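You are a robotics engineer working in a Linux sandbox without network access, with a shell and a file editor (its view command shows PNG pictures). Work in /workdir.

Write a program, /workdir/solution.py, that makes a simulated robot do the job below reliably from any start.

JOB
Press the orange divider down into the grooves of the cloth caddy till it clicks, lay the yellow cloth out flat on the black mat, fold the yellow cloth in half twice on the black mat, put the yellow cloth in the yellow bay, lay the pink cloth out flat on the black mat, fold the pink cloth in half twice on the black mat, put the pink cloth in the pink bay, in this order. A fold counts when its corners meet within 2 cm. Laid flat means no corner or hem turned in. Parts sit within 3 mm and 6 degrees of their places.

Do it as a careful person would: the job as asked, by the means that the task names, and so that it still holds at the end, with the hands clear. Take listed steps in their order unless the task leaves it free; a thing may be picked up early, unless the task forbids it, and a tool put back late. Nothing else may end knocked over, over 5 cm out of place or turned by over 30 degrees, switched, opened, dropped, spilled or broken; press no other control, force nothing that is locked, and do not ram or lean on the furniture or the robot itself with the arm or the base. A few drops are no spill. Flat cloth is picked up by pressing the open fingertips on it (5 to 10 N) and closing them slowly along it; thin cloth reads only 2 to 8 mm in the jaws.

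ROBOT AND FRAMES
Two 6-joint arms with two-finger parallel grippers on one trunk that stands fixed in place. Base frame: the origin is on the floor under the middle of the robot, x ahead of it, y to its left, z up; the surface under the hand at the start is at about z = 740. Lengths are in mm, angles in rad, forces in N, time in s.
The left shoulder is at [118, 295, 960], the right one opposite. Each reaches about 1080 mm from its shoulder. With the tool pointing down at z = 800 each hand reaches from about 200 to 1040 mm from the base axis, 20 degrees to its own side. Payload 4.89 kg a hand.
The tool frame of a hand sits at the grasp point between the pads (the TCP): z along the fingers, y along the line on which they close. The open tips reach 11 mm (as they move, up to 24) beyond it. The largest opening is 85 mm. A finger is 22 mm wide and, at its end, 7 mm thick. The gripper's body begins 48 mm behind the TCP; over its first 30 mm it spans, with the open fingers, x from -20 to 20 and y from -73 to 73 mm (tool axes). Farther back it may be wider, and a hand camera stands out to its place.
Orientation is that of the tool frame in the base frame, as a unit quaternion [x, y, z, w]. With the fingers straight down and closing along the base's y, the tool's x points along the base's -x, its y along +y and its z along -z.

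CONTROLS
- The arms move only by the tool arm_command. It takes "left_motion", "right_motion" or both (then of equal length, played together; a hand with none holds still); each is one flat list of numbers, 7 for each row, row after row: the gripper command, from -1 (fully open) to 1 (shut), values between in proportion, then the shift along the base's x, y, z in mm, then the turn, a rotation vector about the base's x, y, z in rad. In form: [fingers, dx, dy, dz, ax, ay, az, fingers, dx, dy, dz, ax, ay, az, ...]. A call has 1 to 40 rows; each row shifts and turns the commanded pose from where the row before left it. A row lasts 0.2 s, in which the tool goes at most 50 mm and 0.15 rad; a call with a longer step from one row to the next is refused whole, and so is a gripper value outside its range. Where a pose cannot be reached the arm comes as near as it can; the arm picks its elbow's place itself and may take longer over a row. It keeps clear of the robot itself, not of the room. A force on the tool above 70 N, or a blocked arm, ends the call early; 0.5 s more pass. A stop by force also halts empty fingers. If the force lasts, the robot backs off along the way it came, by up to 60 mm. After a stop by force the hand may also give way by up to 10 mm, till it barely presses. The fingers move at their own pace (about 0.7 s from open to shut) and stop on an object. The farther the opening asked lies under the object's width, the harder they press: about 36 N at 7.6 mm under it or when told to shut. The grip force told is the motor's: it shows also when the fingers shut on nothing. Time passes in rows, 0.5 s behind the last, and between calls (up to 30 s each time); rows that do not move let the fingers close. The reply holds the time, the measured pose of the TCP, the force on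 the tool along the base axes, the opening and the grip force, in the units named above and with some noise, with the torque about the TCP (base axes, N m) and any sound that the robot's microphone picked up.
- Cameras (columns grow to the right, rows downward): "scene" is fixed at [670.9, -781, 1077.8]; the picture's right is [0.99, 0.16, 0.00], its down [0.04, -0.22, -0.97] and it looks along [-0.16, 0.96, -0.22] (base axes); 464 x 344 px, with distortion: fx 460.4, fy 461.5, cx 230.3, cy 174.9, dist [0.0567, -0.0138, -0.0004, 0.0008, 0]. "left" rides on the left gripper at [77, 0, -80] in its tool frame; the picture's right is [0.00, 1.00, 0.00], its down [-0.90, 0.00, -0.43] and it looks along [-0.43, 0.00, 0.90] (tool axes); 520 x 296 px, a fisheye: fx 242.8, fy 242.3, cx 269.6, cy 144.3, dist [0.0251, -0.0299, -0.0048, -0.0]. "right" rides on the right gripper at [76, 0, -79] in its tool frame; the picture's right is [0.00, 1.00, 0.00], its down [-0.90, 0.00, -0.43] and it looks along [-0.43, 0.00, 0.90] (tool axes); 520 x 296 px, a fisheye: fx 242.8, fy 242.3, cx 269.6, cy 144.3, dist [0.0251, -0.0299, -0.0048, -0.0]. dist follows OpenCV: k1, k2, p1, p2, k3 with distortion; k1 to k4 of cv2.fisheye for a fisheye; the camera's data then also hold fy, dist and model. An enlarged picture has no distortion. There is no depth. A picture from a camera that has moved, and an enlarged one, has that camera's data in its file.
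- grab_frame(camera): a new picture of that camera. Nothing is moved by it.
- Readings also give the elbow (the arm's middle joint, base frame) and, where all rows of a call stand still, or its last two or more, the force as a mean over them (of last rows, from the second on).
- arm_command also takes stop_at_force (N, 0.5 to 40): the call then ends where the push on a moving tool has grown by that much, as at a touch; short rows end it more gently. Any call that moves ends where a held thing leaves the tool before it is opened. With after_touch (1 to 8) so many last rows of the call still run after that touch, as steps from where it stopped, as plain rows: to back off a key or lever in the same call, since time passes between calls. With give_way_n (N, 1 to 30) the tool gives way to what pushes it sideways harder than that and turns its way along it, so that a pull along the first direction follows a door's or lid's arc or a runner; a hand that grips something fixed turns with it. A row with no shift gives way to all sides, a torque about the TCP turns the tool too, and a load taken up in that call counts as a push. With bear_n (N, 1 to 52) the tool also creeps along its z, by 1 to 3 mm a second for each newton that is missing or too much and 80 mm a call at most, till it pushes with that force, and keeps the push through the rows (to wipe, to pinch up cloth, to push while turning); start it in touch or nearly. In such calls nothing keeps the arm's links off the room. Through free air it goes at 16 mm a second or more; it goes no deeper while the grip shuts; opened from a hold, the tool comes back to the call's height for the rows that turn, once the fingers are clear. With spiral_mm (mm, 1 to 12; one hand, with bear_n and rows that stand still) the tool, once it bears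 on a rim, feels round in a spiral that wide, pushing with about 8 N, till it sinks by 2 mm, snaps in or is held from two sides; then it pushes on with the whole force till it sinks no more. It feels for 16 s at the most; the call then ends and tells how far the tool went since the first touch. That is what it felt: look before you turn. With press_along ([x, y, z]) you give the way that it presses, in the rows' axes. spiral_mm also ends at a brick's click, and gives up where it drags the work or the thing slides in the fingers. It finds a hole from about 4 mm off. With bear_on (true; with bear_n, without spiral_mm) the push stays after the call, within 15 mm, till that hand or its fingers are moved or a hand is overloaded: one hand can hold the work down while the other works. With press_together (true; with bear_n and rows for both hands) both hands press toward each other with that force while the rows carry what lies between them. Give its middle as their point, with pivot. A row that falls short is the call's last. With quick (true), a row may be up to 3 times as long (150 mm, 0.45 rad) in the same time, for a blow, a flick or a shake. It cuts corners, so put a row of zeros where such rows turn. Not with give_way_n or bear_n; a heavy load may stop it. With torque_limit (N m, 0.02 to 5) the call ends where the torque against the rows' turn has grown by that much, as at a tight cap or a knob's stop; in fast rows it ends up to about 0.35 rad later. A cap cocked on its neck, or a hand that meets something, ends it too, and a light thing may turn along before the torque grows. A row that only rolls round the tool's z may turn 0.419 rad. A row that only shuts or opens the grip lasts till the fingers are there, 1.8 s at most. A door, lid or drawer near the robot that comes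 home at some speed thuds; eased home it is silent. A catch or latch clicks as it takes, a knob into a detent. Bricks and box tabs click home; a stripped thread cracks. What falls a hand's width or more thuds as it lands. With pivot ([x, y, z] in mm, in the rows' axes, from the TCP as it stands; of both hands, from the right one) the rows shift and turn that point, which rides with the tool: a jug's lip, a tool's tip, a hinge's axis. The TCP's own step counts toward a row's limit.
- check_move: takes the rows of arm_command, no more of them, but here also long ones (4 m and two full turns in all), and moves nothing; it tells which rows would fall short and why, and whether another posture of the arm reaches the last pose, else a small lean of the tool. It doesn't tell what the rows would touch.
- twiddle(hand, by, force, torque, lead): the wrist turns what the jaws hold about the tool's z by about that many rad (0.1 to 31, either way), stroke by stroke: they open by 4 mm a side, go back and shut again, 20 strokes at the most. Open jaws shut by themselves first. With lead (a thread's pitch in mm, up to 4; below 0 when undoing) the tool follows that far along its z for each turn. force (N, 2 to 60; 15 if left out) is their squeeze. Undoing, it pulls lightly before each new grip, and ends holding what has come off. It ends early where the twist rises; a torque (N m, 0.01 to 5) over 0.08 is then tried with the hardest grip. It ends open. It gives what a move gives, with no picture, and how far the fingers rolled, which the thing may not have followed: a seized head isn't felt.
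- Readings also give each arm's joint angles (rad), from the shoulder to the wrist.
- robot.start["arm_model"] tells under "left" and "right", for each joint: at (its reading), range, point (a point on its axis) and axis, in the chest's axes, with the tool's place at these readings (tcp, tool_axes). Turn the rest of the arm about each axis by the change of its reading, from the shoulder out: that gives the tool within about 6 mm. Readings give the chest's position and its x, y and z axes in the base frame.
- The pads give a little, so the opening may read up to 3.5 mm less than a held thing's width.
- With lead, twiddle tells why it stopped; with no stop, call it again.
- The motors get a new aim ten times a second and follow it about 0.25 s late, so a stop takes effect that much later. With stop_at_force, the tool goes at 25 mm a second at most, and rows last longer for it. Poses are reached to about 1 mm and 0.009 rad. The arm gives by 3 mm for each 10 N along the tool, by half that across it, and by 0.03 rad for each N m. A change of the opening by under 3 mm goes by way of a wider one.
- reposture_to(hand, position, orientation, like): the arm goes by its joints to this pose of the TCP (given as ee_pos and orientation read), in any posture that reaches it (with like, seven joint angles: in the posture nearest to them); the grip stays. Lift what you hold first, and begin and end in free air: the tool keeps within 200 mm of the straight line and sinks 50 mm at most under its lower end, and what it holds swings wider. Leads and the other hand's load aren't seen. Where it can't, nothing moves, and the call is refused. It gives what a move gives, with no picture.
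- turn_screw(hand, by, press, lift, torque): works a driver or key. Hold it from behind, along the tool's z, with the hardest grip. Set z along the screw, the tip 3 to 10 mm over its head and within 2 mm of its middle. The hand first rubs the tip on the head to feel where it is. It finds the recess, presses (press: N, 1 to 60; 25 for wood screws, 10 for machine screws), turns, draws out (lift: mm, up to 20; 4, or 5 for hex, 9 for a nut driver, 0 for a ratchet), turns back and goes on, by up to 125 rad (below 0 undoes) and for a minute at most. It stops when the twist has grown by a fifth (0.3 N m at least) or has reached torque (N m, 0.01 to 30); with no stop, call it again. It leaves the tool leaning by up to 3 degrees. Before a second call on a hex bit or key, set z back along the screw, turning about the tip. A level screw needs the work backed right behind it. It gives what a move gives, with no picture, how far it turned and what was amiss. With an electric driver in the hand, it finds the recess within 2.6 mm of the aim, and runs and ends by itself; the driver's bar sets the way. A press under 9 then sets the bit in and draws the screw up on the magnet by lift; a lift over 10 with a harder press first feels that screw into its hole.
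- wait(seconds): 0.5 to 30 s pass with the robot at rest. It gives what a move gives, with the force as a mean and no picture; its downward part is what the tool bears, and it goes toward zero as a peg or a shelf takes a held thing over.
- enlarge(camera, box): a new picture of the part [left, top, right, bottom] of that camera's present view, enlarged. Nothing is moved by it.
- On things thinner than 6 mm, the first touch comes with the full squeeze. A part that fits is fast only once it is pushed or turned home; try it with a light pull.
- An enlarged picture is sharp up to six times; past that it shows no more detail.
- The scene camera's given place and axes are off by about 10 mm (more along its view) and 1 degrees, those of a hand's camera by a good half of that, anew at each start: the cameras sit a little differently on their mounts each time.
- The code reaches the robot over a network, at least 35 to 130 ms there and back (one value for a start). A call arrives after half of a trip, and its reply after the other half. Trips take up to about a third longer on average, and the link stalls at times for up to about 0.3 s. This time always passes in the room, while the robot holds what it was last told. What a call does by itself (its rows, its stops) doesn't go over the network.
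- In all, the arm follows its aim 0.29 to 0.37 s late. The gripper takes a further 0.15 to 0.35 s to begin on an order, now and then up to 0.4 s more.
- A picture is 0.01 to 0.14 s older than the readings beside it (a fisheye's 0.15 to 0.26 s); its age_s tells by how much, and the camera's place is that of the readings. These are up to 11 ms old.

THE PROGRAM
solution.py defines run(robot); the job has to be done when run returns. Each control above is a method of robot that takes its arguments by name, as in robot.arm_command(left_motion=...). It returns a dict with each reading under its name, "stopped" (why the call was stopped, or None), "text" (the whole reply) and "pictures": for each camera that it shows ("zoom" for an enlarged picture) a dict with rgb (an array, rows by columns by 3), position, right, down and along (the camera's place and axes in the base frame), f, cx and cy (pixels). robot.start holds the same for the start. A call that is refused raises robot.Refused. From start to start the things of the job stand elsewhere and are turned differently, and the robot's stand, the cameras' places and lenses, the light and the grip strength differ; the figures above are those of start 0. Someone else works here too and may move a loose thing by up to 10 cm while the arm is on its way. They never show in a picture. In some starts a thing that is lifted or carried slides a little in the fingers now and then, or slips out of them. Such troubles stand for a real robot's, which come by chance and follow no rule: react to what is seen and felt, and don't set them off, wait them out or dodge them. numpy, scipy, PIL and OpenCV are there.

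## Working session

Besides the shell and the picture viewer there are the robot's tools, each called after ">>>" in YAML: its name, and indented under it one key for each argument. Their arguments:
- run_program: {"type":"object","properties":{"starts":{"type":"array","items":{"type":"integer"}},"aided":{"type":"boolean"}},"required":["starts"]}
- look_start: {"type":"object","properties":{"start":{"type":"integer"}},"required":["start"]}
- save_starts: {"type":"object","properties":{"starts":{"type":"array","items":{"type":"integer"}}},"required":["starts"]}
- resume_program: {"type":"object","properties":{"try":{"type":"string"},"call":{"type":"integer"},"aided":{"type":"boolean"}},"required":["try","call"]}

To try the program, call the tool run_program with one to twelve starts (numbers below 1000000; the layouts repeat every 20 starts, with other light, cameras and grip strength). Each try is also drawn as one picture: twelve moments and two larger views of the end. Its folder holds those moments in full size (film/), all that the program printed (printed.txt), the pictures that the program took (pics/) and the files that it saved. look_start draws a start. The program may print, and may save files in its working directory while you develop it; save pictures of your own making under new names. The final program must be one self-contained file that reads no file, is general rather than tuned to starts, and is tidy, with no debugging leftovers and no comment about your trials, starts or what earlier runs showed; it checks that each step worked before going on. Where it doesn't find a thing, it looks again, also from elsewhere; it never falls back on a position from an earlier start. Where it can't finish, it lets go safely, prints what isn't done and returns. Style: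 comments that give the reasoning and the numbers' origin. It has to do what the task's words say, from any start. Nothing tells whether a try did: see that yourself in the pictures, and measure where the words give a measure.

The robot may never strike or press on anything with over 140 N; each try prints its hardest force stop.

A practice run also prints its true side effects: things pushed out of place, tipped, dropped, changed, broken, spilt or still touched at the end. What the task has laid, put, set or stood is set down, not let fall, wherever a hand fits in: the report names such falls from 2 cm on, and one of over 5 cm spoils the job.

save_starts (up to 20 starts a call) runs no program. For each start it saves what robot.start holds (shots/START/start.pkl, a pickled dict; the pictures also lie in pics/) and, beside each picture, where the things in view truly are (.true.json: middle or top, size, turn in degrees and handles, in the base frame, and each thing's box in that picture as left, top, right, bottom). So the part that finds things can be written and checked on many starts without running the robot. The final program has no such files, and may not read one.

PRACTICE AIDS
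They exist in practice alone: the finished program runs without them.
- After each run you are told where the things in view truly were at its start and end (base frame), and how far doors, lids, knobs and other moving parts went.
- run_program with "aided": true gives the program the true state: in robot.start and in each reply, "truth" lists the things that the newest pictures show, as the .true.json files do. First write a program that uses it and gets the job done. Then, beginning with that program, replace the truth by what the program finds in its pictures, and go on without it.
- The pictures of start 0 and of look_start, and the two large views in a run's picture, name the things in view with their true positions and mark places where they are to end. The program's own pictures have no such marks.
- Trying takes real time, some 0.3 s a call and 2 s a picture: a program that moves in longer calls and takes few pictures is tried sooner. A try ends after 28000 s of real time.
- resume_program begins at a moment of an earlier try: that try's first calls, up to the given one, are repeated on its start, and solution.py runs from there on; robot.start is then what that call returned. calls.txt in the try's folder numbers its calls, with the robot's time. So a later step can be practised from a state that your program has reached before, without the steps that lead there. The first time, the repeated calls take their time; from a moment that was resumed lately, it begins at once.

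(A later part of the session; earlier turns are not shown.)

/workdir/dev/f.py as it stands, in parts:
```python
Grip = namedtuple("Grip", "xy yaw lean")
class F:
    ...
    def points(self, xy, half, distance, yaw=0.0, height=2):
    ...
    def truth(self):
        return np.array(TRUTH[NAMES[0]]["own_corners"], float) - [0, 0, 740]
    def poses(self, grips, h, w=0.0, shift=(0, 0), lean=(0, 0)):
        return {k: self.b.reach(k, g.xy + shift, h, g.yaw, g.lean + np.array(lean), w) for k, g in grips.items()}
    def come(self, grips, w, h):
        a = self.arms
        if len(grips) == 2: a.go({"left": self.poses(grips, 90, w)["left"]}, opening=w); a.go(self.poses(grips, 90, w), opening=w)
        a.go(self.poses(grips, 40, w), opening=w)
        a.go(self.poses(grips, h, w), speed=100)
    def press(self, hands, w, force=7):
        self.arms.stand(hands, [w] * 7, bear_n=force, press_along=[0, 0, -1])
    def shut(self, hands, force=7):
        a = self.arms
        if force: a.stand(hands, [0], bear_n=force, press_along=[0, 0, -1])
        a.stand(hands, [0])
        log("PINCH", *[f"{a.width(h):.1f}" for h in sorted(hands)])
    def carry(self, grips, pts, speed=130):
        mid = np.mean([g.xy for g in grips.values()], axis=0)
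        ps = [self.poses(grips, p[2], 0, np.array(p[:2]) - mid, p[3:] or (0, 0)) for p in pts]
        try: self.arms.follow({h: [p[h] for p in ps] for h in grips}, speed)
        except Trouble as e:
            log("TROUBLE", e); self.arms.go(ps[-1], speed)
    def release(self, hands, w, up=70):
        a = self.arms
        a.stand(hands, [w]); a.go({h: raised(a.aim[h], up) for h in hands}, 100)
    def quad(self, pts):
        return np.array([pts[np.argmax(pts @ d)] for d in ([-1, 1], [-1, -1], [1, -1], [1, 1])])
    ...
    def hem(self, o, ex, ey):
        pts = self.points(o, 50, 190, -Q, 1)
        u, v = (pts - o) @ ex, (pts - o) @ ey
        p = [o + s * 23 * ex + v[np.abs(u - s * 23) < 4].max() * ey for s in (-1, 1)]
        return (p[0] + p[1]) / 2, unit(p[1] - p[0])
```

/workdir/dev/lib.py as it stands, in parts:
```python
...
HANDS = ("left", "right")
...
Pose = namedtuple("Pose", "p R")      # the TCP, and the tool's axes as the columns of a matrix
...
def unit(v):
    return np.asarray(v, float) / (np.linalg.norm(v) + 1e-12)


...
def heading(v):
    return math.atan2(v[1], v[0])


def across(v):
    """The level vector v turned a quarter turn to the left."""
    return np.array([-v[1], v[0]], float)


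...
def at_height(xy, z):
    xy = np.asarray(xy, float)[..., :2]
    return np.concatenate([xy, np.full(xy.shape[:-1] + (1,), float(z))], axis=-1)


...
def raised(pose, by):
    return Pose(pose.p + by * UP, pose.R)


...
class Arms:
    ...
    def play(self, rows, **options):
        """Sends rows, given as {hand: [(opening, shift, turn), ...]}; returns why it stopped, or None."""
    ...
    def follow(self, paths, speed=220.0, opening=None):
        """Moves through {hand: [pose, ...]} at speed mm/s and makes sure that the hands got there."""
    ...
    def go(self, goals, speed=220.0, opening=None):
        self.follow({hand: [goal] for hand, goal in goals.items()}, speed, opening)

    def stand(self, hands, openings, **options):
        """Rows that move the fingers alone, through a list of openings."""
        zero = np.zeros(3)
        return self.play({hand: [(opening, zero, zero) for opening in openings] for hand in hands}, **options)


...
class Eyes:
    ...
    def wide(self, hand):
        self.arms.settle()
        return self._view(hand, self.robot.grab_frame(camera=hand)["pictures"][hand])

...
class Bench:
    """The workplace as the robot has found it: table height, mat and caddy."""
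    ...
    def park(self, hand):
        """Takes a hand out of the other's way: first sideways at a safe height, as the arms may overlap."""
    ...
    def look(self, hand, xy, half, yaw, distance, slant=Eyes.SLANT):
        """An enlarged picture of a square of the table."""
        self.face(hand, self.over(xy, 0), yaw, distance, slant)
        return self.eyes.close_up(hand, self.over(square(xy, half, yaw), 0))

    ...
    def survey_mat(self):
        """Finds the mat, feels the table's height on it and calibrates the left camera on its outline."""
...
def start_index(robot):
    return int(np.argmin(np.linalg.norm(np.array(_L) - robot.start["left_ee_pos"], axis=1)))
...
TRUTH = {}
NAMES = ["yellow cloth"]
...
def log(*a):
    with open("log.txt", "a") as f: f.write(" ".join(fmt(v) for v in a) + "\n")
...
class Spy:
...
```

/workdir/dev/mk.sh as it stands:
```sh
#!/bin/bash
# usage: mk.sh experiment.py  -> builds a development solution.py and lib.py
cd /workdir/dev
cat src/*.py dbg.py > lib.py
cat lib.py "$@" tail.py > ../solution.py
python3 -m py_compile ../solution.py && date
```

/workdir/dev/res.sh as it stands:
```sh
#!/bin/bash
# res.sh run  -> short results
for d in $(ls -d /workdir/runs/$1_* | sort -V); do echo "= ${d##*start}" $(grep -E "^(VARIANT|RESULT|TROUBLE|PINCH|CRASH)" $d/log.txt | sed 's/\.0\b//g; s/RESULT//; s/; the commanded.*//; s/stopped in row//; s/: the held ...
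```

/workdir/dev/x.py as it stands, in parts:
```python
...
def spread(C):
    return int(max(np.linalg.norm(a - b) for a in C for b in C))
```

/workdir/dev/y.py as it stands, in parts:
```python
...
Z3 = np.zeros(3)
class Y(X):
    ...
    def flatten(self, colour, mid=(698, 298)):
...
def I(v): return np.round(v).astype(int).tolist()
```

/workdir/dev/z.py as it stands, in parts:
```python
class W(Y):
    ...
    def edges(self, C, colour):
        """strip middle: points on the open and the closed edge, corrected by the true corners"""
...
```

```bash
cd /workdir/dev; cat src/c_survey.py dbg.py
```

```text
# ----------------------------------------------------------------------------------------------
# Colours, the mat and the caddy
# ----------------------------------------------------------------------------------------------

TABLE_GUESS = 740.0     # from the task's words; the calibration measures it
# Hue (degrees), how far it may stray, and least saturation, once the table is made neutral grey.
# Bare wood has nearly the hue of the yellow, but a saturation of only 0.5.
COLOURS = {"yellow": (46, 12, 0.55), "pink": (-18, 20, 0.22), "orange": (21, 8, 0.5)}
Rectangle = namedtuple("Rectangle", "middle half yaw")


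def neutral_colour(view):
    """The camera's colour cast. Most of what lies before the robot is white, grey or black."""
    plan = Plan(view, TABLE_GUESS, view.tool.p, 350, 5)
    rgb = plan.rgb[plan.seen].astype(float)
    rgb = rgb[(rgb.max(axis=1) < 250) & (rgb.min(axis=1) > 25)]
    return np.median(rgb / rgb.mean(axis=1, keepdims=True), axis=0)


def balanced(rgb, neutral):
    return cv2.GaussianBlur((rgb / neutral).astype(np.float32), (0, 0), 0.6)


def colour_mask(rgb, neutral, colour):
    middle, stray, least = COLOURS[colour]
    hue, saturation, value = cv2.split(cv2.cvtColor(balanced(rgb, neutral), cv2.COLOR_RGB2HSV))
    return (np.abs(wrap(hue - middle, 360)) < stray) & (saturation > least) & (value > 20)


def colourfulness(rgb, neutral):
    return np.ptp(balanced(rgb, neutral), axis=2)


def blobs(mask, least):
    """The connected parts of a mask that have at least so many pixels, the largest first."""
    count, labels, stats, _ = cv2.connectedComponentsWithStats(mask.astype(np.uint8))
    sizes = stats[:, cv2.CC_STAT_AREA]
    return [labels == n for n in sorted(range(1, count), key=lambda n: -sizes[n]) if sizes[n] >= least]


def box_round(plan, mask):
    """The smallest rectangle round a mask, and the share of it that the mask fills."""
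    middle, size, degrees = cv2.minAreaRect(np.argwhere(mask)[:, ::-1].astype(np.float32))
    size = np.array(size) + 1
    return Rectangle(plan.points(middle), size * plan.cell / 2, math.radians(degrees)), mask.sum() / size.prod()


def whole_table(view, z=TABLE_GUESS):
    return Plan(view, z, view.tool.p[:2] + [150, 0], 650, 3.0)


def spot_mat(view, neutral):
    """The black mat, roughly: a dark grey rectangle with room for a spread cloth."""
    plan = whole_table(view)
    _, saturation, value = cv2.split(cv2.cvtColor(balanced(plan.rgb, neutral), cv2.COLOR_RGB2HSV))
    dark = plan.seen & (saturation < 0.2) & (value < 0.5 * np.percentile(value[plan.seen], 75))
    # Opening cuts off the narrow shadows that may join it.
    for blob in blobs(cv2.morphologyEx(dark.astype(np.uint8), cv2.MORPH_OPEN, np.ones((15, 15))), 9000):
        box, fill = box_round(plan, blob)
        if fill > 0.85 and 160 < box.half.min() and box.half.max() < 260:
            return box
    return None


def spot_bays(view, neutral):
    """The two bay floors, roughly: evenly coloured squares side by side, unlike the wrinkled cloths."""
    plan = whole_table(view)
    value = balanced(plan.rgb, neutral).max(axis=2)
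    found = {"yellow": [], "pink": []}
    for colour, floors in found.items():
        for blob in blobs(colour_mask(plan.rgb, neutral, colour) & plan.seen, 1500):
            box, fill = box_round(plan, blob)
            inner = value[ndimage.binary_erosion(blob, iterations=4)]
            if fill > 0.88 and 55 < box.half.min() and box.half.max() < 100 and inner.std() < 0.08 * inner.mean():
                floors.append(box)
    for yellow, pink in itertools.product(found["yellow"], found["pink"]):
        if abs(np.linalg.norm(yellow.middle - pink.middle) - 2 * Caddy.PATCH_OFFSET) < 30:
            return Caddy((yellow.middle + pink.middle) / 2, heading(yellow.middle - pink.middle))
    return None


class Caddy:
    """Where the caddy stands. Its axis points from the pink bay to the yellow one; the grooves lie across its middle."""

    HALF = np.array([198.0, 99.0])      # outside, along and across the axis
    FLOOR, RIM = 4.0, 40.0              # heights over the table
    BAY_OFFSET, BAY_HALF = 98.0, 94.0   # from the caddy's middle to a bay's middle; half a bay's inside
    PATCH_OFFSET, PATCH_HALF = 100.0, 80.0      # the same for the coloured patch on a bay's floor

    def __init__(self, middle, yaw):
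        self.middle, self.yaw = np.asarray(middle, float), yaw

    def outward(self, colour):
        return toward(self.yaw) * (1 if colour == "yellow" else -1)

    def bay(self, colour):
        return self.middle + self.BAY_OFFSET * self.outward(colour)


def edge_pixels(view, image, box, z, search):
    """For each side of a level rectangle, the pixels near it where the image rises most going inward."""
    corners, free = square(*box), view.unblocked()
    offsets = np.arange(-search, search + 0.01, 0.2)
    sides = []
    for start, end in zip(corners, np.roll(corners, -1, axis=0)):
        inward = across(unit(end - start))
        stations = start + np.linspace(0.06, 0.94, 45)[:, None] * (end - start)
        scans = view.pixels(at_height(stations[:, None] + offsets[:, None] * inward, z))
        rise = ndimage.gaussian_filter1d(sample(image, scans), 4, axis=1, order=1, mode="nearest")
        good = (sample(free, scans).min(axis=1) > 0.99) & (rise.max(axis=1) > 0.8)
        sides.append(scans[np.arange(len(scans)), rise.argmax(axis=1)][good])
    return sides


def edge_errors(view, sides, box, z):
    """How far those pixels, laid on the plane, miss the rectangle's sides, in mm."""
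    corners = square(*box)
    return np.concatenate([(view.on_plane(pixels, z) - start) @ across(unit(end - start))
                           for pixels, start, end in zip(sides, corners, np.roll(corners, -1, axis=0))])


def fit_edges(views, images, layout, guess, z, calibrate):
    """Fits the level rectangles that layout(values) gives to their edges in views of one camera.

    With calibrate the camera's mount is fitted too: only the true one makes the edges fall in the
    same place from every side and distance. Returns the values and the mount."""
    def misses(values):
        for view in views:
            view.remount(values[count:] if calibrate else told)
        return np.concatenate([edge_errors(view, sides, box, z) for view, found in zip(views, edges)
                               for sides, box in zip(found, layout(values))])

    def errors(values):
        # The task puts the mount within about 6 mm and 0.01 rad of the told one.
        return np.concatenate([misses(values), 0.3 * (views[0].mount - told) / np.repeat([6.0, 0.01], 3)])

    count, told = len(guess), views[0].mount
    values = np.concatenate([guess, told if calibrate else []])
    for search in (19.0, 6.0, 3.0):     # first as wide as an uncalibrated camera may be off, then narrowly
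        edges = [[edge_pixels(view, image, box, z, search) for box in layout(values)]
                 for view, image in zip(views, images)]
        if len(misses(values)) < 60 * len(views):
            raise Trouble("too little of the outline is in sight")
        values = least_squares(errors, values, loss="cauchy", f_scale=search / 5, x_scale="jac", max_nfev=40).x
        typical = np.percentile(np.abs(misses(values)), 80)
    log("fit_edges", values[:count], views[0].mount[:3] - told[:3], 1000 * views[0].mount[3:], typical)
    if typical > 1.2:
        raise Trouble("the outline does not fit")
    return values[:count], views[0].mount


def fit_mat(views, mat, table):
    """The mat's exact place and the camera's mount, from views of the bare mat from several sides."""
    def layout(values):
        return [Rectangle(values[:2], values[2:4], values[4])]

    images = [-view.rgb.mean(axis=2) for view in views]
    values, mount = fit_edges(views, images, layout, [*mat.middle, *mat.half, mat.yaw], table, True)
    return layout(values)[0], mount


def fit_caddy(views, neutral, caddy, table):
    """The caddy's exact place from its floor patches; from three views or more also the camera's mount."""
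    def layout(values):
        placed, scale = Caddy(values[:2], values[2]), values[3]
        return [Rectangle(placed.middle + scale * Caddy.PATCH_OFFSET * placed.outward(colour),
                          scale * Caddy.PATCH_HALF, placed.yaw) for colour in ("yellow", "pink")]

    images = [colourfulness(view.rgb, neutral) for view in views]
    values, mount = fit_edges(views, images, layout, [*caddy.middle, caddy.yaw, 1.0], table + Caddy.FLOOR,
                              len(views) >= 3)
    return Caddy(values[:2], values[2]), mount


# ---- development only ----
import time, pickle, os
_L = [[436.7, 448.2, 1047.8], [493.1, 585.8, 988.6], [411.3, 499.3, 1044.5], [466.9, 559.4, 1011.8], [433.0, 485.6, 1080.8], [392.5, 511.4, 1013.6], [436.9, 638.6, 1019.3], [499.0, 604.6, 983.6], [450.2, 514.6, 1058.0], [343.8, 497.7, 1066.5], [420.5, 447.7, 1072.9], [453.5, 604.3, 989.5], [425.9, 505.8, 1071.2], [348.3, 521.9, 1087.3], [412.4, 475.4, 1016.3], [476.6, 524.7, 1040.1], [416.8, 522.2, 1000.6], [454.1, 486.3, 1071.6], [391.8, 445.6, 1076.5], [451.8, 513.0, 1087.0]]
_AM = {'left': {'point': [[60.0, 420.0, 0.0]]}, 'right': {'point': [[60.0, -420.0, 0.0]]}}

def start_index(robot):
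    return int(np.argmin(np.linalg.norm(np.array(_L) - robot.start["left_ee_pos"], axis=1)))
_T0 = time.time()
TRUTH = {}
NAMES = ["yellow cloth"]
_N = [0]
_NOW = [0.0]
def fmt(v):
    if isinstance(v, (float, np.floating)): return f"{v:.2f}"
    if isinstance(v, np.ndarray): return str(np.round(v, 2 if np.abs(v).max(initial=0) < 10 else 1).tolist())
    return str(v)
def log(*a):
    with open("log.txt", "a") as f: f.write(" ".join(fmt(v) for v in a) + "\n")
def _note(r):
    for t in r.get("truth", []) or []:
        TRUTH[t["name"]] = t
        if t["name"] in NAMES:
            if "own_corners" in t: log("      TRUE", t["name"], np.array(t["own_corners"]).astype(int).tolist(), "top", int(t["top_z"]), "open", t["lies_open"], {k: v for k, v in t.items() if k not in ("name", "own_corners", "top_z", "lies_open", "corners")})
            else: log("      TRUE", t["name"], t.get("centre"), t.get("yaw"), t.get("tilt"), t.get("foot_top_z"))
class Spy:
    def __init__(self, robot):
        self._r = robot; self.start = dict(robot.start); self.Refused = robot.Refused; self.n = 0
        if "left_ee_pos" not in self.start: self.start = dict(robot.wait(seconds=0.5)); self.n = 1
        self.start.setdefault("arm_model", _AM)
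        _note(self.start)
    def __getattr__(self, name):
        fn = getattr(self._r, name)
        def call(**kw):
            self.n += 1
            try: r = fn(**kw)
            except self.Refused as e:
                log("    REFUSED", name, e); raise
            if "time_s" in r:
                _NOW[0] = r["time_s"]
                s = f"    #{self.n} [{r['time_s']:.0f}s real {time.time()-_T0:.0f}]"
                for h in HANDS:
                    if h + "_motion" in kw or kw.get("hand") == h:
                        s += f" {h[0].upper()} n={len(kw.get(h+'_motion',[]))//7} p={r[h+'_ee_pos']} F={r.get(h+'_mean force', r[h+'_ft_force'])} w={r[h+'_width']} g={r[h+'_gripper_force']}"
                ex = {k: v for k, v in r.items() if not (k.startswith(("left_", "right_", "left j", "right j", "chest", "stopped")) or k in ("text", "time_s", "truth", "pictures"))}
                log(s, ("STOP " + r["stopped"][:130]) if r["stopped"] else "", ex or "")
            elif name == "check_move":
                if "every row" not in r["text"]: log("    check", r["text"][:200])
            else: _note(r)
            return r
        return call
_view0 = Eyes._view
def _view(self, hand, picture):
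    v = _view0(self, hand, picture)
    os.makedirs("v", exist_ok=True)
    _N[0] += 1
    name = f"v/{_N[0]:03d}_{hand[0]}"
    cv2.imwrite(name + ".png", picture["rgb"][:, :, ::-1])
    pickle.dump(({k: x for k, x in picture.items() if k != "rgb"}, self.mount[hand].copy(), tuple(v.tool), v.opening, dict(TRUTH)), open(name + ".pkl", "wb"))
    log("    view", name)
    v.name = name
    return v
Eyes._view = _view
_SC = {}
def side(robot, P, half=200):
    if "p" not in _SC: _SC["p"] = robot.grab_frame(camera="scene")["pictures"]["scene"]
    pic = _SC["p"]
    d = np.array(P, float) - pic["position"]; z = d @ pic["along"]
    u, v = pic["cx"] + pic["f"] * (d @ pic["right"]) / z, pic["cy"] + pic["f"] * (d @ pic["down"]) / z
    r = half * pic["f"] / z
    try: rr = robot.enlarge(camera="scene", box=[int(max(0, u - r)), int(max(0, v - .74 * r)), int(min(464, u + r)), int(min(344, v + .74 * r))])
    except robot.Refused: return
    _N[0] += 1
    os.makedirs("v", exist_ok=True)
    cv2.imwrite(f"v/{_N[0]:03d}_s.png", rr["pictures"]["zoom"]["rgb"][:, :, ::-1])
    log("    view", f"v/{_N[0]:03d}_s")
def load_view(path):
    path = path[:-4] if path.endswith((".png", ".pkl")) else path
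    pic, mount, tool, opening, truth = pickle.load(open(path + ".pkl", "rb"))
    pic["rgb"] = cv2.imread(path + ".png")[:, :, ::-1].copy()
    if not mount.any(): mount = np.concatenate([told_axes(pic).T @ (pic["position"] - tool[0]), np.zeros(3)])
    v = View(pic, mount, Pose(*tool), opening); v.truth = truth; v.name = path; v.mount0 = mount
    return v
```

```bash
cd /workdir/dev; cat x.py y.py f.py e14.py
```

```text
def touch_pose(point, R, opening=0.0):
    """low edge of the tips at the point"""
    p = tip_pose(point, R, opening)
    k = np.clip(R[2, 0] / 0.3, -1, 1)
    return Pose(p.p + at_height(7.0 * k * R[:2, 0], 0), R)

class X:
    """experiment helper"""
    def __init__(self, robot):
        self.k = start_index(robot) if "left_ee_pos" in robot.start else -1
        self.robot = robot = Spy(robot)
        self.arms = arms = Arms(robot); self.eyes = eyes = Eyes(robot, arms); self.table = 740.0
        self.mat = Rectangle(np.array([730., 330]), np.array([200., 200]), 0)
        self.park = Pose(np.array([480, -60, 1000.]), tool_axes(0.8))
    def top(self, c=(698, 298), half=200, d=480, yaw=0.0):
        p, R = self.arms.aim["right"]
        self.arms.follow({"right": [Pose(np.array([p[0], min(p[1], 200), p[2]]), R), self.park]}, opening=85)
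        self.arms.go({"left": self.eyes.pose_to_see("left", at_height(c, 740), yaw, d)}, opening=85)
        self.eyes.close_up("left", at_height(square(c, half), 740))
        return self.corners()
    def corners(self):
        return np.array(TRUTH[NAMES[0]]["own_corners"], float)[:, :2]
    def yaw_for(self, hand, c, closing):
        b = self.arms.bearing(hand, c)
        return b + wrap(heading(closing) - math.pi / 2 - b, math.pi)
    def slide(self, p, u, q, ut, force=6):
        a = self.arms
        dy = wrap(heading(ut) - heading(u))
        yaw = self.yaw_for("left", p, toward(heading(u) + dy / 2)) - dy / 2
        R0, R1 = tool_axes(yaw), tool_axes(yaw + dy)
        a.go({"left": tip_pose(at_height(p, 810), R0)}, opening=0)
        a.go({"left": tip_pose(at_height(p, 744), R0)}, speed=150)
        a.stand(["left"], [0] * 4, bear_n=force)
        z = a.aim["left"].p[2]
        a.play(a.rows_through({"left": [Pose(at_height(q, z), R1)]}, 110), bear_n=force)
        a.go({"left": raised(a.aim["left"], 90)})
    def flatten(self, mid=(698, 298)):
        mid = np.array(mid, float)
        T = mid + 150 * np.array([[-1, 1], [-1, -1], [1, -1], [1, 1]])
        self.arms.go({"right": self.park})
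        C = np.array([[554, 775], [554, 568], [705, 582], [712, 776.]])
        for n, i in enumerate((2, 1, 3, 0, 2, 1, 3)):
            if np.linalg.norm(C[i] - T[i]) < 6: continue
            u = unit([-0.76, 0.65]) if n == 0 else unit(C.mean(0) - C[i])
            ut = unit(mid - T[i])
            self.slide(C[i] + 16 * u, u, T[i] + 16 * ut, ut)
            self.robot.grab_frame(camera="left")
            C = self.corners()
        return C
    def pinch(self, grips, w, force=7, steps=3, z=0):
        a = self.arms
        a.follow({h: [touch_pose(at_height(xy, self.table + 80), R, w)] for h, (xy, R) in grips.items()}, opening=w)
        a.follow({h: [touch_pose(at_height(xy, self.table + 4 + z), R, w)] for h, (xy, R) in grips.items()}, speed=130)
        a.stand(list(grips), [w] * 5, bear_n=force, press_along=[0, 0, -1])
        a.stand(list(grips), list(np.linspace(w, 0, steps + 1)[1:]) + [0], bear_n=force, press_along=[0, 0, -1])
    def arc(self, p, R0, q, R1, height, release, n=16):
        spin = Rotation.from_matrix(R1 @ R0.T).as_rotvec()
        out = []
        for t in np.linspace(0, 1, n + 1)[1:]:
            s = (1 - math.cos(math.pi * t)) / 2
            s = 0.5 * s + 0.5 * t
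            out.append(tip_pose(at_height(p + s * (q - p), self.table + height * math.sin(math.pi * t) + release * t), turn(spin * t) @ R0))
        return out
    def side(self, P, half=230):
        side(self.robot, P, half)
    def loose(self, paths, speed=130):
        try: self.arms.follow(paths, speed=speed)
        except Trouble as e:
            log("TROUBLE", e)
            try: self.arms.go({h: p[-1] for h, p in paths.items()}, speed=speed)
            except Trouble as e: log("TROUBLE", e)
    def pinch2(self, grips, depth, w, force=7, steps=3, z=0, slack=1.0):
        """grips: {hand: (edge point, inward, yaw)}; depth = the inner finger's way in from the edge point"""
        a = self.arms
        P = lambda d, zz: {h: [tip_pose(at_height(c + d * u, self.table + zz), tool_axes(yaw), w)] for h, (c, u, yaw) in grips.items()}
        if len(grips) == 2: a.follow({"left": P(depth - w / 2, 110)["left"]})
        a.follow(P(depth - w / 2, 80), opening=w)
        a.follow(P(depth - w / 2, 3 + z), speed=130)
        a.stand(list(grips), [w] * 5, bear_n=force)
        Z = np.zeros(3)
        rows = {h: [(w, at_height(u * slack * w / 4, 0), Z)] * 2 + [(w, Z, Z)] + [(o, Z, Z) for o in np.linspace(w, 0, steps + 1)[1:]] for h, (c, u, yaw) in grips.items()}
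        a.play(rows, bear_n=force)
        log('PINCH', *[f'{a.width(h):.1f}/{a.reading[h + "_gripper_force"]:.0f}' for h in sorted(grips)])
    def fold(self, G, E, depth, w, release, over=0, height=100, z=0, wipe=True, steps=3, force=7, slack=1.0):
        """E: {hand: (target point, inward, yaw, lean)}"""
        a = self.arms
        self.pinch2(G, depth, w, z=z, steps=steps, force=force, slack=slack)
        paths = {}
        for h, (c, u, yaw) in G.items():
            c1, u1, yaw1, lean = E[h]
            paths[h] = self.arc(a.aim[h].p[:2], tool_axes(yaw), c1 + depth * u1 + over * unit(c1 - c), tool_axes(yaw1, lean), height, release)
        self.loose({h: p[:8] for h, p in paths.items()})
        self.eyes.wide("left")
        self.loose({h: p[8:] for h, p in paths.items()})
        self.eyes.wide("left")
        a.stand(list(G), [16])
        if wipe: self.loose({h: [Pose(a.aim[h].p - at_height(E[h][1] * (depth + 18), 0), a.aim[h].R)] for h in G}, speed=80)
        a.go({h: raised(a.aim[h], 75) for h in G}, speed=150)
    def ridge(self, P, yaws, w, steps=1, force=7, z=0):
        a = self.arms
        pose = lambda h, zz: [tip_pose(at_height(P[h], self.table + zz), tool_axes(yaws[h]), w)]
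        a.follow({"left": pose("left", 110)}, opening=w)
        a.follow({h: pose(h, 80) for h in P}, opening=w)
        a.follow({h: pose(h, 3 + z) for h in P}, speed=130)
        a.stand(list(P), [w] * 6, bear_n=force)
        t0 = _NOW[0]
        if steps > 0: a.stand(list(P), list(np.linspace(w, 0, steps + 1)[1:]), bear_n=force)
        else:
            os_ = np.linspace(w, 0, -steps + 1)
            a.play({h: [(o1, (tip_reach(o1) - tip_reach(o0) + .02) * UP, np.zeros(3)) for o0, o1 in zip(os_, os_[1:])] + [(0, np.zeros(3), np.zeros(3))] * 3 for h in P}, bear_n=force)
        log("PINCHt", int(_NOW[0] - t0))
        log('PINCH', *[f'{a.width(h):.1f}/{a.reading[h + "_gripper_force"]:.0f}' for h in sorted(P)])
        mid = sum(P.values()) / len(P)
        self.off = {h: P[h] - mid for h in P}; self.yaws = yaws
        return mid
    def carry(self, pts, speed=130):
        paths = {}
        for h in self.off:
            paths[h] = []
            for p in pts:
                pt = at_height(np.array(p[:2]) + self.off[h], self.table + p[2])
                for lean in np.arange(0, .8, .05):
                    pose = tip_pose(pt, tool_axes(self.yaws[h], lean * toward(self.arms.bearing(h, pt))))
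                    if self.arms.slack(h, pose) > 14: break
                paths[h].append(pose)
        self.loose(paths, speed)
    def letgo(self, w=40, up=90):
        a = self.arms
        a.stand(list(self.off), [w])
        self.loose({h: [raised(a.aim[h], up)] for h in self.off}, 110)

def axes_of(C):
    d1, d2 = unit(C[3] - C[1]), unit(C[2] - C[0])
    return unit(d1 + d2), unit(d1 - d2)
def spread(C):
    return int(max(np.linalg.norm(a - b) for a in C for b in C))

Q = math.pi / 2
Z3 = np.zeros(3)
class Y(X):
    def reach(self, h, pt, yaw, opening=0.0, lean=(0., 0.), way=None, need=14):
        way = toward(self.arms.bearing(h, pt)) if way is None else np.array(way, float)
        for more in np.arange(0, .8, .05):
            pose = tip_pose(pt, tool_axes(yaw, np.array(lean) + more * way), opening)
            if self.arms.slack(h, pose) > need: break
        return pose
    def slide(self, p, u, q, ut, force=6):
        a = self.arms
        dy = wrap(heading(ut) - heading(u))
        yaw = self.yaw_for("left", p, toward(heading(u) + dy / 2)) - dy / 2
        a.go({"left": self.reach("left", at_height(p, 815), yaw)}, opening=0)
        a.go({"left": self.reach("left", at_height(p, 744), yaw, need=6)}, speed=150)
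        a.stand(["left"], [0] * 4, bear_n=force)
        z = a.aim["left"].p[2]
        a.play(a.rows_through({"left": [Pose(at_height(q, z), tool_axes(yaw + dy))]}, 110), bear_n=force)
        a.go({"left": raised(a.aim["left"], 90)})
    def flatten(self, colour, mid=(698, 298)):
        NAMES[0] = colour + " cloth"
        mid = np.array(mid, float)
        T = mid + 150 * np.array([[-1, 1], [-1, -1], [1, -1], [1, 1]])
        self.arms.go({"right": self.park})
        C = self.top((700, 660), 200, 400)
        for n, i in enumerate((2, 1, 3, 0, 2, 1, 3, 0) if colour == "yellow" else (1, 2, 0, 3, 1, 2, 0, 3)):
            if np.linalg.norm(C[i] - T[i]) < 6: continue
            u = unit([-0.76, 0.65]) if n == 0 and colour == "yellow" else unit(C.mean(0) - C[i])
            ut = unit(mid - T[i])
            self.slide(C[i] + 16 * u, u, T[i] + 16 * ut, ut)
            self.eyes.wide("left")
            C = self.corners()
        return C
    def c3(self):
        self.eyes.wide("left")
        return np.array(TRUTH[NAMES[0]]["own_corners"], float) - [0, 0, 740]
    def grab(self, P, yaws, w, z=0, force=7, steps=1, ways={}, shut=0, tries=3):
        a = self.arms
        pose = lambda h, zz, need=10: [self.reach(h, at_height(P[h], self.table + zz), yaws[h], w, way=ways.get(h), need=need)]
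        if len(P) == 2: a.follow({"left": pose("left", 110)}, opening=w); a.follow({"right": pose("right", 110)}, opening=w)
        a.follow({h: pose(h, 60) for h in P}, opening=w)
        hs = list(P)
        for t in range(tries):
            a.follow({h: pose(h, 3 + z) for h in hs}, speed=130)
            a.stand(hs, [w] * 6, bear_n=force, press_along=[0, 0, -1])
            a.stand(hs, list(np.linspace(w, shut, steps + 1)[1:]), bear_n=force, press_along=[0, 0, -1])
            if max(a.width(h) for h in hs) > 12: a.stand(hs, [shut] * 3)
            log('PINCH', *[f'{a.width(h):.1f}' for h in sorted(P)])
            hs = [h for h in hs if a.width(h) < 1.0]
            if not hs or t == tries - 1: break
            a.follow({h: pose(h, 25) for h in hs}, speed=130); a.stand(hs, [w])
        mid = sum(P.values()) / len(P)
        self.off = {h: P[h] - mid for h in P}; self.yaws = yaws
        return mid
    def carry(self, pts, speed=130, ways={}):
        self.loose({h: [self.reach(h, at_height(np.array(p[:2]) + self.off[h], self.table + p[2]), self.yaws[h], lean=p[3:] or (0., 0.), way=ways.get(h)) for p in pts] for h in self.off}, speed)
    def letgo(self, w=40, up=90):
        a = self.arms
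        a.stand(list(self.off), [w])
        self.loose({h: [self.reach(h, a.tip(h) + up * UP, self.yaws[h], w)] for h in self.off}, 110)
    def fold1(self, C, w=40, o=0):
        ex, ey = axes_of(C); e = C.mean(0) + o * ey
        m = self.grab({"right": e - 131 * ex, "left": e + 135 * ex}, {"left": 0, "right": 0}, w)
        self.carry([(*m, 80), (m[0], 330, 160), (m[0], 385, 160)])
        z = self.c3()[:, 2]
        self.carry([(m[0], 315, 110), (m[0], 215, 25), (m[0], 165, 9)], 100)
        self.letgo()
        C = self.top()
        log("RESULT f1", I(C[0] - C[1]), I(C[3] - C[2]))
        return C
    def to_bay(self, C, s, w=50, back=20, edge=150):
        """s=+1: fold edge on the far side, yellow bay"""
        yaws = {"left": -Q, "right": Q}
        e = C.mean(0) + [s * (edge - back), 0]
        m = self.grab({"right": e - [0, 134], "left": e - [0, 16]}, yaws, w, z=6)
        self.carry([(m[0] - s * 45, m[1], 80), (m[0] - s * 85, m[1], 200)])
        z = self.c3()[:, 2]
        log("RESULT z", I(z))
        self.carry([(730 + s * 25, 0, 200), (730 + s * 25, 0, 150)])
        self.carry([(730 + s * 50, 0, 115), (730 + s * 115, 0, 48), (730 + s * 148, 0, 18)], 70)
        self.letgo(30, 70)
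        C = self.top((730 + s * 98, 0), 120, 330, -.5)
        log("RESULT bay", spread(C))
def I(v): return np.round(v).astype(int).tolist()

Grip = namedtuple("Grip", "xy yaw lean")

class F:
    def __init__(self, b, colour):
        self.b, self.arms, self.colour = b, b.arms, colour
    def points(self, xy, half, distance, yaw=0.0, height=2):
        b = self.b
        b.park("right")
        view = b.look("left", xy, half, yaw, distance)
        rgb = balanced(view.rgb, b.neutral["left"])
        mask = colour_mask(view.rgb, b.neutral["left"], self.colour) & view.unblocked()
        mask &= rgb.max(axis=2) > 0.4 * np.median(rgb.max(axis=2)[mask])
        best = None
        for blob in blobs(mask, 3000):
            c = max(cv2.findContours(blob.astype(np.uint8), cv2.RETR_EXTERNAL, cv2.CHAIN_APPROX_NONE)[0], key=len)[:, 0]
            pts = view.on_plane(c, b.table + height)
            if pts[:, 1].mean() > 100: return pts
    def truth(self):
        return np.array(TRUTH[NAMES[0]]["own_corners"], float) - [0, 0, 740]
    def poses(self, grips, h, w=0.0, shift=(0, 0), lean=(0, 0)):
        return {k: self.b.reach(k, g.xy + shift, h, g.yaw, g.lean + np.array(lean), w) for k, g in grips.items()}
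    def come(self, grips, w, h):
        a = self.arms
        if len(grips) == 2: a.go({"left": self.poses(grips, 90, w)["left"]}, opening=w); a.go(self.poses(grips, 90, w), opening=w)
        a.go(self.poses(grips, 40, w), opening=w)
        a.go(self.poses(grips, h, w), speed=100)
    def press(self, hands, w, force=7):
        self.arms.stand(hands, [w] * 7, bear_n=force, press_along=[0, 0, -1])
    def shut(self, hands, force=7):
        a = self.arms
        if force: a.stand(hands, [0], bear_n=force, press_along=[0, 0, -1])
        a.stand(hands, [0])
        log("PINCH", *[f"{a.width(h):.1f}" for h in sorted(hands)])
    def carry(self, grips, pts, speed=130):
        mid = np.mean([g.xy for g in grips.values()], axis=0)
        ps = [self.poses(grips, p[2], 0, np.array(p[:2]) - mid, p[3:] or (0, 0)) for p in pts]
        try: self.arms.follow({h: [p[h] for p in ps] for h in grips}, speed)
        except Trouble as e:
            log("TROUBLE", e); self.arms.go(ps[-1], speed)
    def release(self, hands, w, up=70):
        a = self.arms
        a.stand(hands, [w]); a.go({h: raised(a.aim[h], up) for h in hands}, 100)
    def quad(self, pts):
        return np.array([pts[np.argmax(pts @ d)] for d in ([-1, 1], [-1, -1], [1, -1], [1, 1])])
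    def fold1(self, back=0.0):
        C = self.quad(self.points((698, 298), 200, 480))
        log("verr", I(C - self.truth()[:, :2]))
        near, far = C[:2].mean(0), C[2:].mean(0); ex = unit(far - near)
        G = {"right": Grip(near + 17 * ex, heading(ex), np.zeros(2)), "left": Grip(far - 15 * ex, heading(ex), np.zeros(2))}
        m = (near + far) / 2
        self.come(G, 40, 3); self.press(HANDS, 40); self.shut(HANDS)
        self.carry(G, [(*m, 60)])
        self.b.eyes.wide("left"); self.b.eyes.wide("right")
        self.carry(G, [(m[0], 330, 160), (m[0], 385, 160)])
        self.carry(G, [(m[0], 315, 110, 0, .3 * back), (m[0], 215, 25, 0, back), (m[0], 165, 9, 0, back)], 100)
        self.release(HANDS, 36)
        pts = self.points((698, 230), 175, 420)
        C = self.truth()[:, :2]
        log("RESULT f1", I(C[0] - C[1]), I(C[3] - C[2]))
        return pts
    def hem(self, o, ex, ey):
        pts = self.points(o, 50, 190, -Q, 1)
        u, v = (pts - o) @ ex, (pts - o) @ ey
        p = [o + s * 23 * ex + v[np.abs(u - s * 23) < 4].max() * ey for s in (-1, 1)]
        return (p[0] + p[1]) / 2, unit(p[1] - p[0])

def run(robot):
    k = start_index(robot); robot = Spy(robot)
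    b = Bench(robot); a = b.arms
    b.survey_mat()
    x = Y.__new__(Y); x.arms, x.eyes, x.table, x.robot, x.park = a, b.eyes, 740.0, robot, a.aim["right"]
    for n, colour in enumerate(("yellow", "pink")):
        V = (k + 2 * n) % 4; R = (k // 4 + n) % 3
        log("VARIANT |", colour[0], f"V{V} R{R}")
        x.flatten(colour)
        f = F(b, colour)
        pts = f.fold1()
        C = f.quad(pts); ex = unit(C[2] + C[3] - C[0] - C[1]); ey = across(ex)
        o, c = (C[0] + C[3]) / 2, (C[1] + C[2]) / 2
        c = c + ((pts - c) @ ey)[np.abs((pts - c) @ ex) < 25].min() * ey
        o = o + ((pts - o) @ ey)[np.abs((pts - o) @ ex) < 25].max() * ey
        log("strip", I(np.linalg.norm(C - np.roll(C, -1, 0), axis=1)), np.linalg.norm(o - c))
        L = ["left"]
        if V == 1:
            f.come({"left": Grip(o - 48 * ey, heading(ex), np.zeros(2))}, 36, 5); f.press(L, 36, 4); f.shut(L, 4); f.release(L, 14, 50)
        if V == 3:
            G = {"left": Grip(o - 22 * ey, heading(ex) - Q, np.zeros(2))}
            f.come(G, 38, 5); f.press(L, 38, 4); f.shut(L, 4)
            f.carry(G, [(*(o - 22 * ey), 10), (*(o - 34 * ey), 10)], 60); f.release(L, 16, 50)
        o, hx = f.hem(o, ex, ey); hy = across(hx)
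        lean = [.6, .45, .45, .45][V]; out = [1, 0, 0, 0][V]
        G = {"left": Grip(o + (out - 11 * math.cos(lean)) * hy, heading(hx) - Q, -lean * hy), "right": Grip(c + 13 * ey, heading(ex) + Q, .1 * ey)}
        f.come(G, 40, 4); f.press(HANDS, 40)
        if V == 2: a.play({"left": [(40, at_height(-3.5 * hy, 0), Z3)] * 4 + [(40, Z3, Z3)] * 2, "right": [(40, Z3, Z3)] * 6}, bear_n=7, press_along=[0, 0, -1])
        b.eyes.close_up("left", at_height(square(o, 32), 740))
        f.shut(HANDS)
        m = (G["left"].xy + G["right"].xy) / 2
        f.carry(G, [(*m, 30)])
        b.eyes.wide("left")
        f.carry(G, [(*m, 80), (730, m[1], 165), (830, m[1], 165)])
        b.eyes.wide("left"); log("RESULT z", I(f.truth()[:, 2]))
        f.carry(G, [(760, m[1], 110), (660, m[1], 28), (615, m[1], 10)], 100)
        f.release(HANDS, 24)
        pts = f.points((680, 235), 120, 330, height=4)
        T = f.truth()[:, :2]; log("RESULT f2", I(T - T[2]), spread(T))
        shift = np.array([615, m[1]]) - m
        dx, force, h = [(0, 0, 8), (-6, 3, 8), (-3, 0, 5)][R]
        G2 = {"left": Grip(o + shift + [dx, -14], -Q, np.array([0, -.2])), "right": Grip(c + shift + [dx, 14], Q, np.array([0, .2]))}
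        f.come(G2, 44, h)
        if force: f.press(HANDS, 44, force)
        b.eyes.close_up("left", at_height(square(G2["left"].xy, 36), 740))
        f.shut(HANDS, force)
        m = (G2["left"].xy + G2["right"].xy) / 2
        y = m[1] - (pts[:, 1].max() + pts[:, 1].min()) / 2
        log("packet", np.ptp(pts, axis=0), pts[:, 0].min() - m[0], y)
        f.carry(G2, [(m[0] + 45, m[1], 80), (m[0] + 100, m[1], 200)])
        b.eyes.wide("left"); log("RESULT z", I(f.truth()[:, 2]))
        X = [828, 632][n] - 60
        f.carry(G2, [(X + 110, y, 205), (X + 135, y, 150)])
        f.carry(G2, [(X + 105, y, 110), (X + 35, y, 44), (X, y, 16)], 70)
        f.release(HANDS, 24)
        b.park("right"); b.look("left", (X + 60, 0), 120, -.5, 330)
        T = f.truth()[:, :2]; log("RESULT bay", I(T - T[2]), spread(T))
    b.look("left", (698, 400), 120, 0, 330)
```

```bash
cd /workdir/dev; sed -n 1,25p e11.py; ./res.sh 019 200 | cut -c1-900 | head -4; grep -h -B1 -E "^RESULT (f1|f2|bay)" ../runs/019_*start2[0-3]/log.txt | grep -v "^--" | cut -c1-200 | head -8; grep -B3 -E "^RESULT (f1|f2|bay)" ../runs/019_*start20/log.txt | grep TRUE | cut -c1-150
```

```text
def edge_pinch(x, e, u, yaw, t0, t1, depth, w, force, steps):
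    a = x.arms; h = "left"
    c = e + (depth - w / 2) * u
    R = lambda t: tool_axes(yaw, t * u)
    a.go({h: tip_pose(at_height(c, 810), R(t0), w)}, opening=w)
    a.go({h: tip_pose(at_height(c, 745), R(t0), w)}, speed=130)
    a.stand([h], [w] * 7, bear_n=force, press_along=[0, 0, -1])
    rows = []
    os_ = np.linspace(w, 0, steps + 1)
    ts = [t0 + (t1 - t0) * (n / steps) ** 2 for n in range(steps + 1)]
    for n in range(steps):
        rows.append((os_[n + 1], Z3, Z3))
        if t1 != t0 and n < steps - 1:
            rows.append((os_[n + 1], 23 * (R(ts[n + 1]) - R(ts[n + 2]))[:, 2], Rotation.from_matrix(R(ts[n + 2]) @ R(ts[n + 1]).T).as_rotvec()))
    a.play({h: rows}, bear_n=force, press_along=[0, 0, -1])
    if a.width(h) > 12: a.stand([h], [0] * 3)
    return c

V = [(.10, .10, 36, 42, 7, 1), (.15, .15, 36, 42, 7, 1), (.08, .3, 36, 42, 7, 6), (.07, .07, 48, 54, 7, 1), (.06, .3, 48, 54, 7, 7), (0, 0, 46, 38, 20, 1),
     (0, 0, 46, 38, 40, 1), (0, 0, 60, 52, 20, 1), (0, 0, 46, 38, 3, 1), (.1, .1, 36, 42, 20, 1), (0, 0, 36, 42, 25, 1), (0, 0, 60, 52, 7, 12)]
def run(robot):
    x = Y(robot); a = x.arms; k = x.k
    x.park = Pose(np.array([430, -30, 1000.]), tool_axes(0.8))
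    n = k
= 20 VARIANT | y V2 R0 PINCH 3.3 4.6 f1 [-9,10] [-4,7] PINCH 2.5 2.5 z [36,1,1,47] f2 [[-68,108],[-45,-46],[0,0],[-61,88]] 155 PINCH 1.9 5.8 z [57,47,39,68] bay [[-28,95],[-43,-36],[0,0],[-28,80]] 131 VARIANT | p V0 R1 PINCH 2.9 3.2 f1 [-3,8] [-2,4] PINCH 3.6 3.9 z [33,30,31,36] f2 [[-14,20],[-4,5],[0,0],[-4,4]] 24 PINCH 5.3 4.1 z [62,63,62,70] bay [[-9,18],[-4,8],[0,0],[-3,5]] 20
= 21 VARIANT | y V2 R0 PINCH 2.6 2.7 f1 [-10,10] [-6,6] PINCH 2.8 3 z [32,1,3,38] f2 [[-40,75],[22,-21],[0,0],[-29,52]] 114 PINCH 2 3.5 z [61,31,52,68] bay [[-12,103],[-49,-6],[0,0],[-5,64]] 115 VARIANT | p V0 R1 PINCH 2.8 2.7 f1 [-1,11] [-1,3] PINCH 4 4.7 z [33,28,28,37] f2 [[-14,18],[-6,5],[0,0],[-3,5]] 22 PINCH 4.9 3.8 z [64,63,63,73] bay [[-13,19],[-3,9],[0,0],[0,3]] 23
= 22 VARIANT | y V1 R1 PINCH 2.9 2.8 f1 [-9,6] [-7,4] PINCH 1.8 PINCH 3.6 4.2 z [40,25,29,33] f2 [[-25,23],[-4,2],[0,0],[-1,0]] 33 PINCH 5.4 3.2 z [79,73,82,101] bay [[-22,18],[-4,1],[0,0],[-7,1]] 28 VARIANT | p V3 R2 PINCH 2.8 2.7 f1 [-4,9] [-2,3] PINCH 2.4 PINCH 3.8 3.6 z [58,34,30,52] f2 [[-39,30],[-11,6],[0,0],[-20,10]] 49 PINCH 3.9 3.6 z [52,64,66,95] bay [[-29,-12],[-13,2],[0,0],[-25,13]] 31
= 23 VARIANT | y V1 R2 PINCH 2.8 3.1 f1 [-9,10] [-6,5] PINCH 2.4 PINCH 3.9 3.6 z [34,30,31,38] f2 [[-17,23],[-2,1],[0,0],[-3,5]] 28 PINCH 4.3 3.2 z [65,62,69,104] bay [[-17,22],[-1,-1],[0,0],[-24,5]] 28 VARIANT | p V3 R0 PINCH 2.7 2.5 f1 [-2,12] [-2,3] PINCH 3.2 PINCH 4.3 2.9 z [51,46,43,64] f2 [[-21,12],[-6,-2],[0,0],[-17,19]] 25 PINCH 2.5 6.6 z [64,72,73,115] bay [[-3,-7],[0,-17],[0,0],[-51,42]] 77
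    view v/020_l
RESULT f1 [-9, 10] [-4, 7]
    view v/025_l
RESULT f2 [[-68, 108], [-45, -46], [0, 0], [-61, 88]] 155
    view v/028_l
RESULT bay [[-28, 95], [-43, -36], [0, 0], [-28, 80]] 131
    view v/037_l
RESULT f1 [-3, 8] [-2, 4]
      TRUE yellow cloth [[546, 302, 744], [555, 292, 741], [853, 293, 741], [849, 300, 742]] top 755 open 0.52 {'centre': [705.0, 225.0, 742.0]}
      TRUE yellow cloth [[728, 320, 741], [751, 166, 741], [796, 212, 741], [735, 300, 741]] top 776 open 0.35 {'centre': [688.0, 203.0, 749.0]}
      TRUE yellow cloth [[895, 92, 745], [880, -39, 745], [923, -3, 745], [895, 77, 747]] top 789 open 0.31 {'centre': [830.0, -8.0, 753.0]}
      TRUE pink cloth [[545, 303, 743], [548, 295, 741], [849, 296, 741], [847, 300, 742]] top 753 open 0.52 {'centre': [701.0, 228.0, 742.0]}
      TRUE pink cloth [[730, 324, 741], [740, 309, 741], [744, 304, 742], [740, 308, 744]] top 757 open 0.28 {'centre': [674.0, 233.0, 744.0]}
      TRUE pink cloth [[692, 78, 745], [697, 68, 746], [701, 60, 746], [698, 65, 748]] top 766 open 0.27 {'centre': [629.0, -7.0, 750.0]}
```

```bash
cd /workdir/dev; cat > g.py <<'EOF'

class G(F):
    def finish(self, grips, way, end, mode, val, w, h=9):
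        """way: unit direction of laying; end: final middle"""
        a = self.arms
        back = val if mode in ("back", "backh") else 0.0
        P = lambda d, hh, k: (*(end - d * way), hh, *(-k * back * way))
        self.carry(grips, [P(148, 110, .3), P(48, 26, 1), P(0, h, 1)], 100)
        a.stand(HANDS, [w])
        mid = np.mean([g.xy for g in grips.values()], axis=0)
        if mode == "back": a.go({k: Pose(a.aim[k].p - 30 * a.aim[k].R[:, 2], a.aim[k].R) for k in HANDS}, 60)
        if mode == "backh": a.go({k: Pose(a.aim[k].p + at_height(35 * way, 0), a.aim[k].R) for k in HANDS}, 60)
        if mode == "wipe":
            ps = [self.poses(grips, val, w, end - mid + d * way) for d in (0, w / 2 + 25)]
            a.follow({k: [p[k] for p in ps] for k in HANDS}, 40)
        if mode == "drag":
            a.go(self.poses(grips, 5, w, end - mid), 40)
            self.press(HANDS, w, 3)
            a.play({k: [(w, at_height(way * val / 3, 0), Z3)] * 3 + [(w, Z3, Z3)] * 2 for k in HANDS}, bear_n=3, press_along=[0, 0, -1])
        a.go({k: raised(a.aim[k], 70) for k in HANDS}, 100)
    def top(self): return int(TRUTH[NAMES[0]]["top_z"] - 740)
    def fold1(self, mode, val, w):
        C = self.quad(self.points((698, 298), 200, 480))
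        near, far = C[:2].mean(0), C[2:].mean(0); ex = unit(far - near)
        g = {"right": Grip(near + 17 * ex, heading(ex), np.zeros(2)), "left": Grip(far - 15 * ex, heading(ex), np.zeros(2))}
        m = (near + far) / 2
        self.come(g, 40, 3); self.press(HANDS, 40); self.shut(HANDS)
        self.carry(g, [(*m, 60), (m[0], 330, 160), (m[0], 385, 160)])
        self.b.eyes.wide("left"); C = self.truth(); log("RESULT hang", I(C[:, 2]))
        self.finish(g, np.array([0, -1.]), np.array([m[0], 165]), mode, val, w)
        pts = self.points((698, 230), 175, 420)
        C = self.truth()[:, :2]
        log("RESULT f1", I(C[0] - C[1]), I(C[3] - C[2]), self.top())
        return pts
    def sweep(self, edges, u, depth, w, tilt, force, steps, side=.0):
        """edges: {hand: point on the fold edge}; u inward"""
        a = self.arms
        sgn = {"left": -1, "right": 1}
        g = {k: Grip(e + (depth - w / 2) * u, sgn[k] * Q, tilt * u + np.array([0, side * sgn[k]])) for k, e in edges.items()}
        self.come(g, w, 5); self.press(HANDS, w, force)
        if steps == 1: self.shut(HANDS, force); return g
        rows = []
        for o in np.linspace(w, 0, steps + 1)[1:]:
            prev = rows[-1][0] if rows else w
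            rows += [(prev, at_height(u * (w - 6) / 2 / steps, 0), Z3), (o, Z3, Z3)]
        a.play({k: rows for k in HANDS}, bear_n=force, press_along=[0, 0, -1])
        self.shut(HANDS, 0)
        return {k: v._replace(xy=v.xy + u * (w - 6) / 2) for k, v in g.items()}
EOF
cat > e15.py <<'EOF'

VA = [("back", .6, 30), ("back", .85, 24), ("wipe", 8, 36), ("wipe", 6, 36), ("wipe", 4.5, 36), ("drag", 9, 36)]
VB = [("back", .7, 26), ("wipe", 12, 36), ("wipe", 9, 36), ("backh", .5, 26)]
VC = [(22, 36, .15, 4, 4), (32, 46, .12, 4, 5), (17, 26, .15, 4, 1)]
def run(robot):
    k = start_index(robot); robot = Spy(robot)
    b = Bench(robot); a = b.arms
    b.survey_mat()
    x = Y.__new__(Y); x.arms, x.eyes, x.table, x.robot, x.park = a, b.eyes, 740.0, robot, a.aim["right"]
    for n, colour in enumerate(("yellow", "pink")):
        A, B, R = k % 6, (k // 6 + 2 * n + k) % 4, (k // 2 + n) % 3
        log("VARIANT |", colour[0], f"A{A} B{B} C{R}")
        x.flatten(colour)
        f = G(b, colour)
        pts = f.fold1(*VA[A])
        C = f.quad(pts); ex = unit(C[2] + C[3] - C[0] - C[1]); ey = across(ex)
        o, c = (C[0] + C[3]) / 2, (C[1] + C[2]) / 2
        c = c + ((pts - c) @ ey)[np.abs((pts - c) @ ex) < 25].min() * ey
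        o = o + ((pts - o) @ ey)[np.abs((pts - o) @ ex) < 25].max() * ey
        o, hx = f.hem(o, ex, ey); hy = across(hx)
        lean = .5
        g = {"left": Grip(o + (.5 - 11 * math.cos(lean)) * hy, heading(hx) - Q, -lean * hy), "right": Grip(c + 13 * ey, heading(ex) + Q, .1 * ey)}
        f.come(g, 40, 4); f.press(HANDS, 40)
        f.shut(HANDS)
        m = (g["left"].xy + g["right"].xy) / 2
        f.carry(g, [(*m, 30)])
        b.eyes.wide("left")
        f.carry(g, [(*m, 80), (730, m[1], 165), (830, m[1], 165)])
        b.eyes.wide("left"); log("RESULT z", I(f.truth()[:, 2]))
        f.finish(g, np.array([-1., 0]), np.array([615, m[1]]), *VB[B], h=10)
        pts = f.points((680, 235), 120, 330, height=4)
        T = f.truth()[:, :2]; log("RESULT f2", I((T - T[2])[[0, 1, 3]]), spread(T), f.top())
        ys = {"left": o[1] - 14, "right": c[1] + 14}
        E = {h: np.array([pts[np.abs(pts[:, 1] - y) < 8, 0].min(), y]) for h, y in ys.items()}
        g = f.sweep(E, np.array([1., 0]), *VC[R], side=.1)
        m = (g["left"].xy + g["right"].xy) / 2
        y = m[1] - (pts[:, 1].max() + pts[:, 1].min()) / 2
        f.carry(g, [(m[0] + 45, m[1], 80), (m[0] + 100, m[1], 200)])
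        b.eyes.wide("left"); log("RESULT z", I(f.truth()[:, 2]))
        X = [828, 632][n] - 60
        f.carry(g, [(X + 110, y, 205), (X + 135, y, 150)])
        f.carry(g, [(X + 105, y, 110), (X + 35, y, 44), (X, y, 16)], 70)
        f.release(HANDS, 24)
        b.park("right"); b.look("left", (X + 60, 0), 120, -.5, 330)
        T = f.truth()[:, :2]; log("RESULT bay", I((T - T[2])[[0, 1, 3]]), spread(T), f.top())
EOF
cat > res2.sh <<'EOF'
#!/bin/bash
# one line per cloth, sorted by variant
/workdir/dev/res.sh $1 200 | awk -F'VARIANT \\|' '{for(i=2;i<=NF;i++) print $i, $1}' | sed 's/PINCH/P/g; s/  */ /g' | sort -k${2:-2}
EOF
chmod +x res2.sh; ./mk.sh x.py y.py f.py g.py e15.py
```

```text
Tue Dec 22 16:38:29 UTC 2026
```

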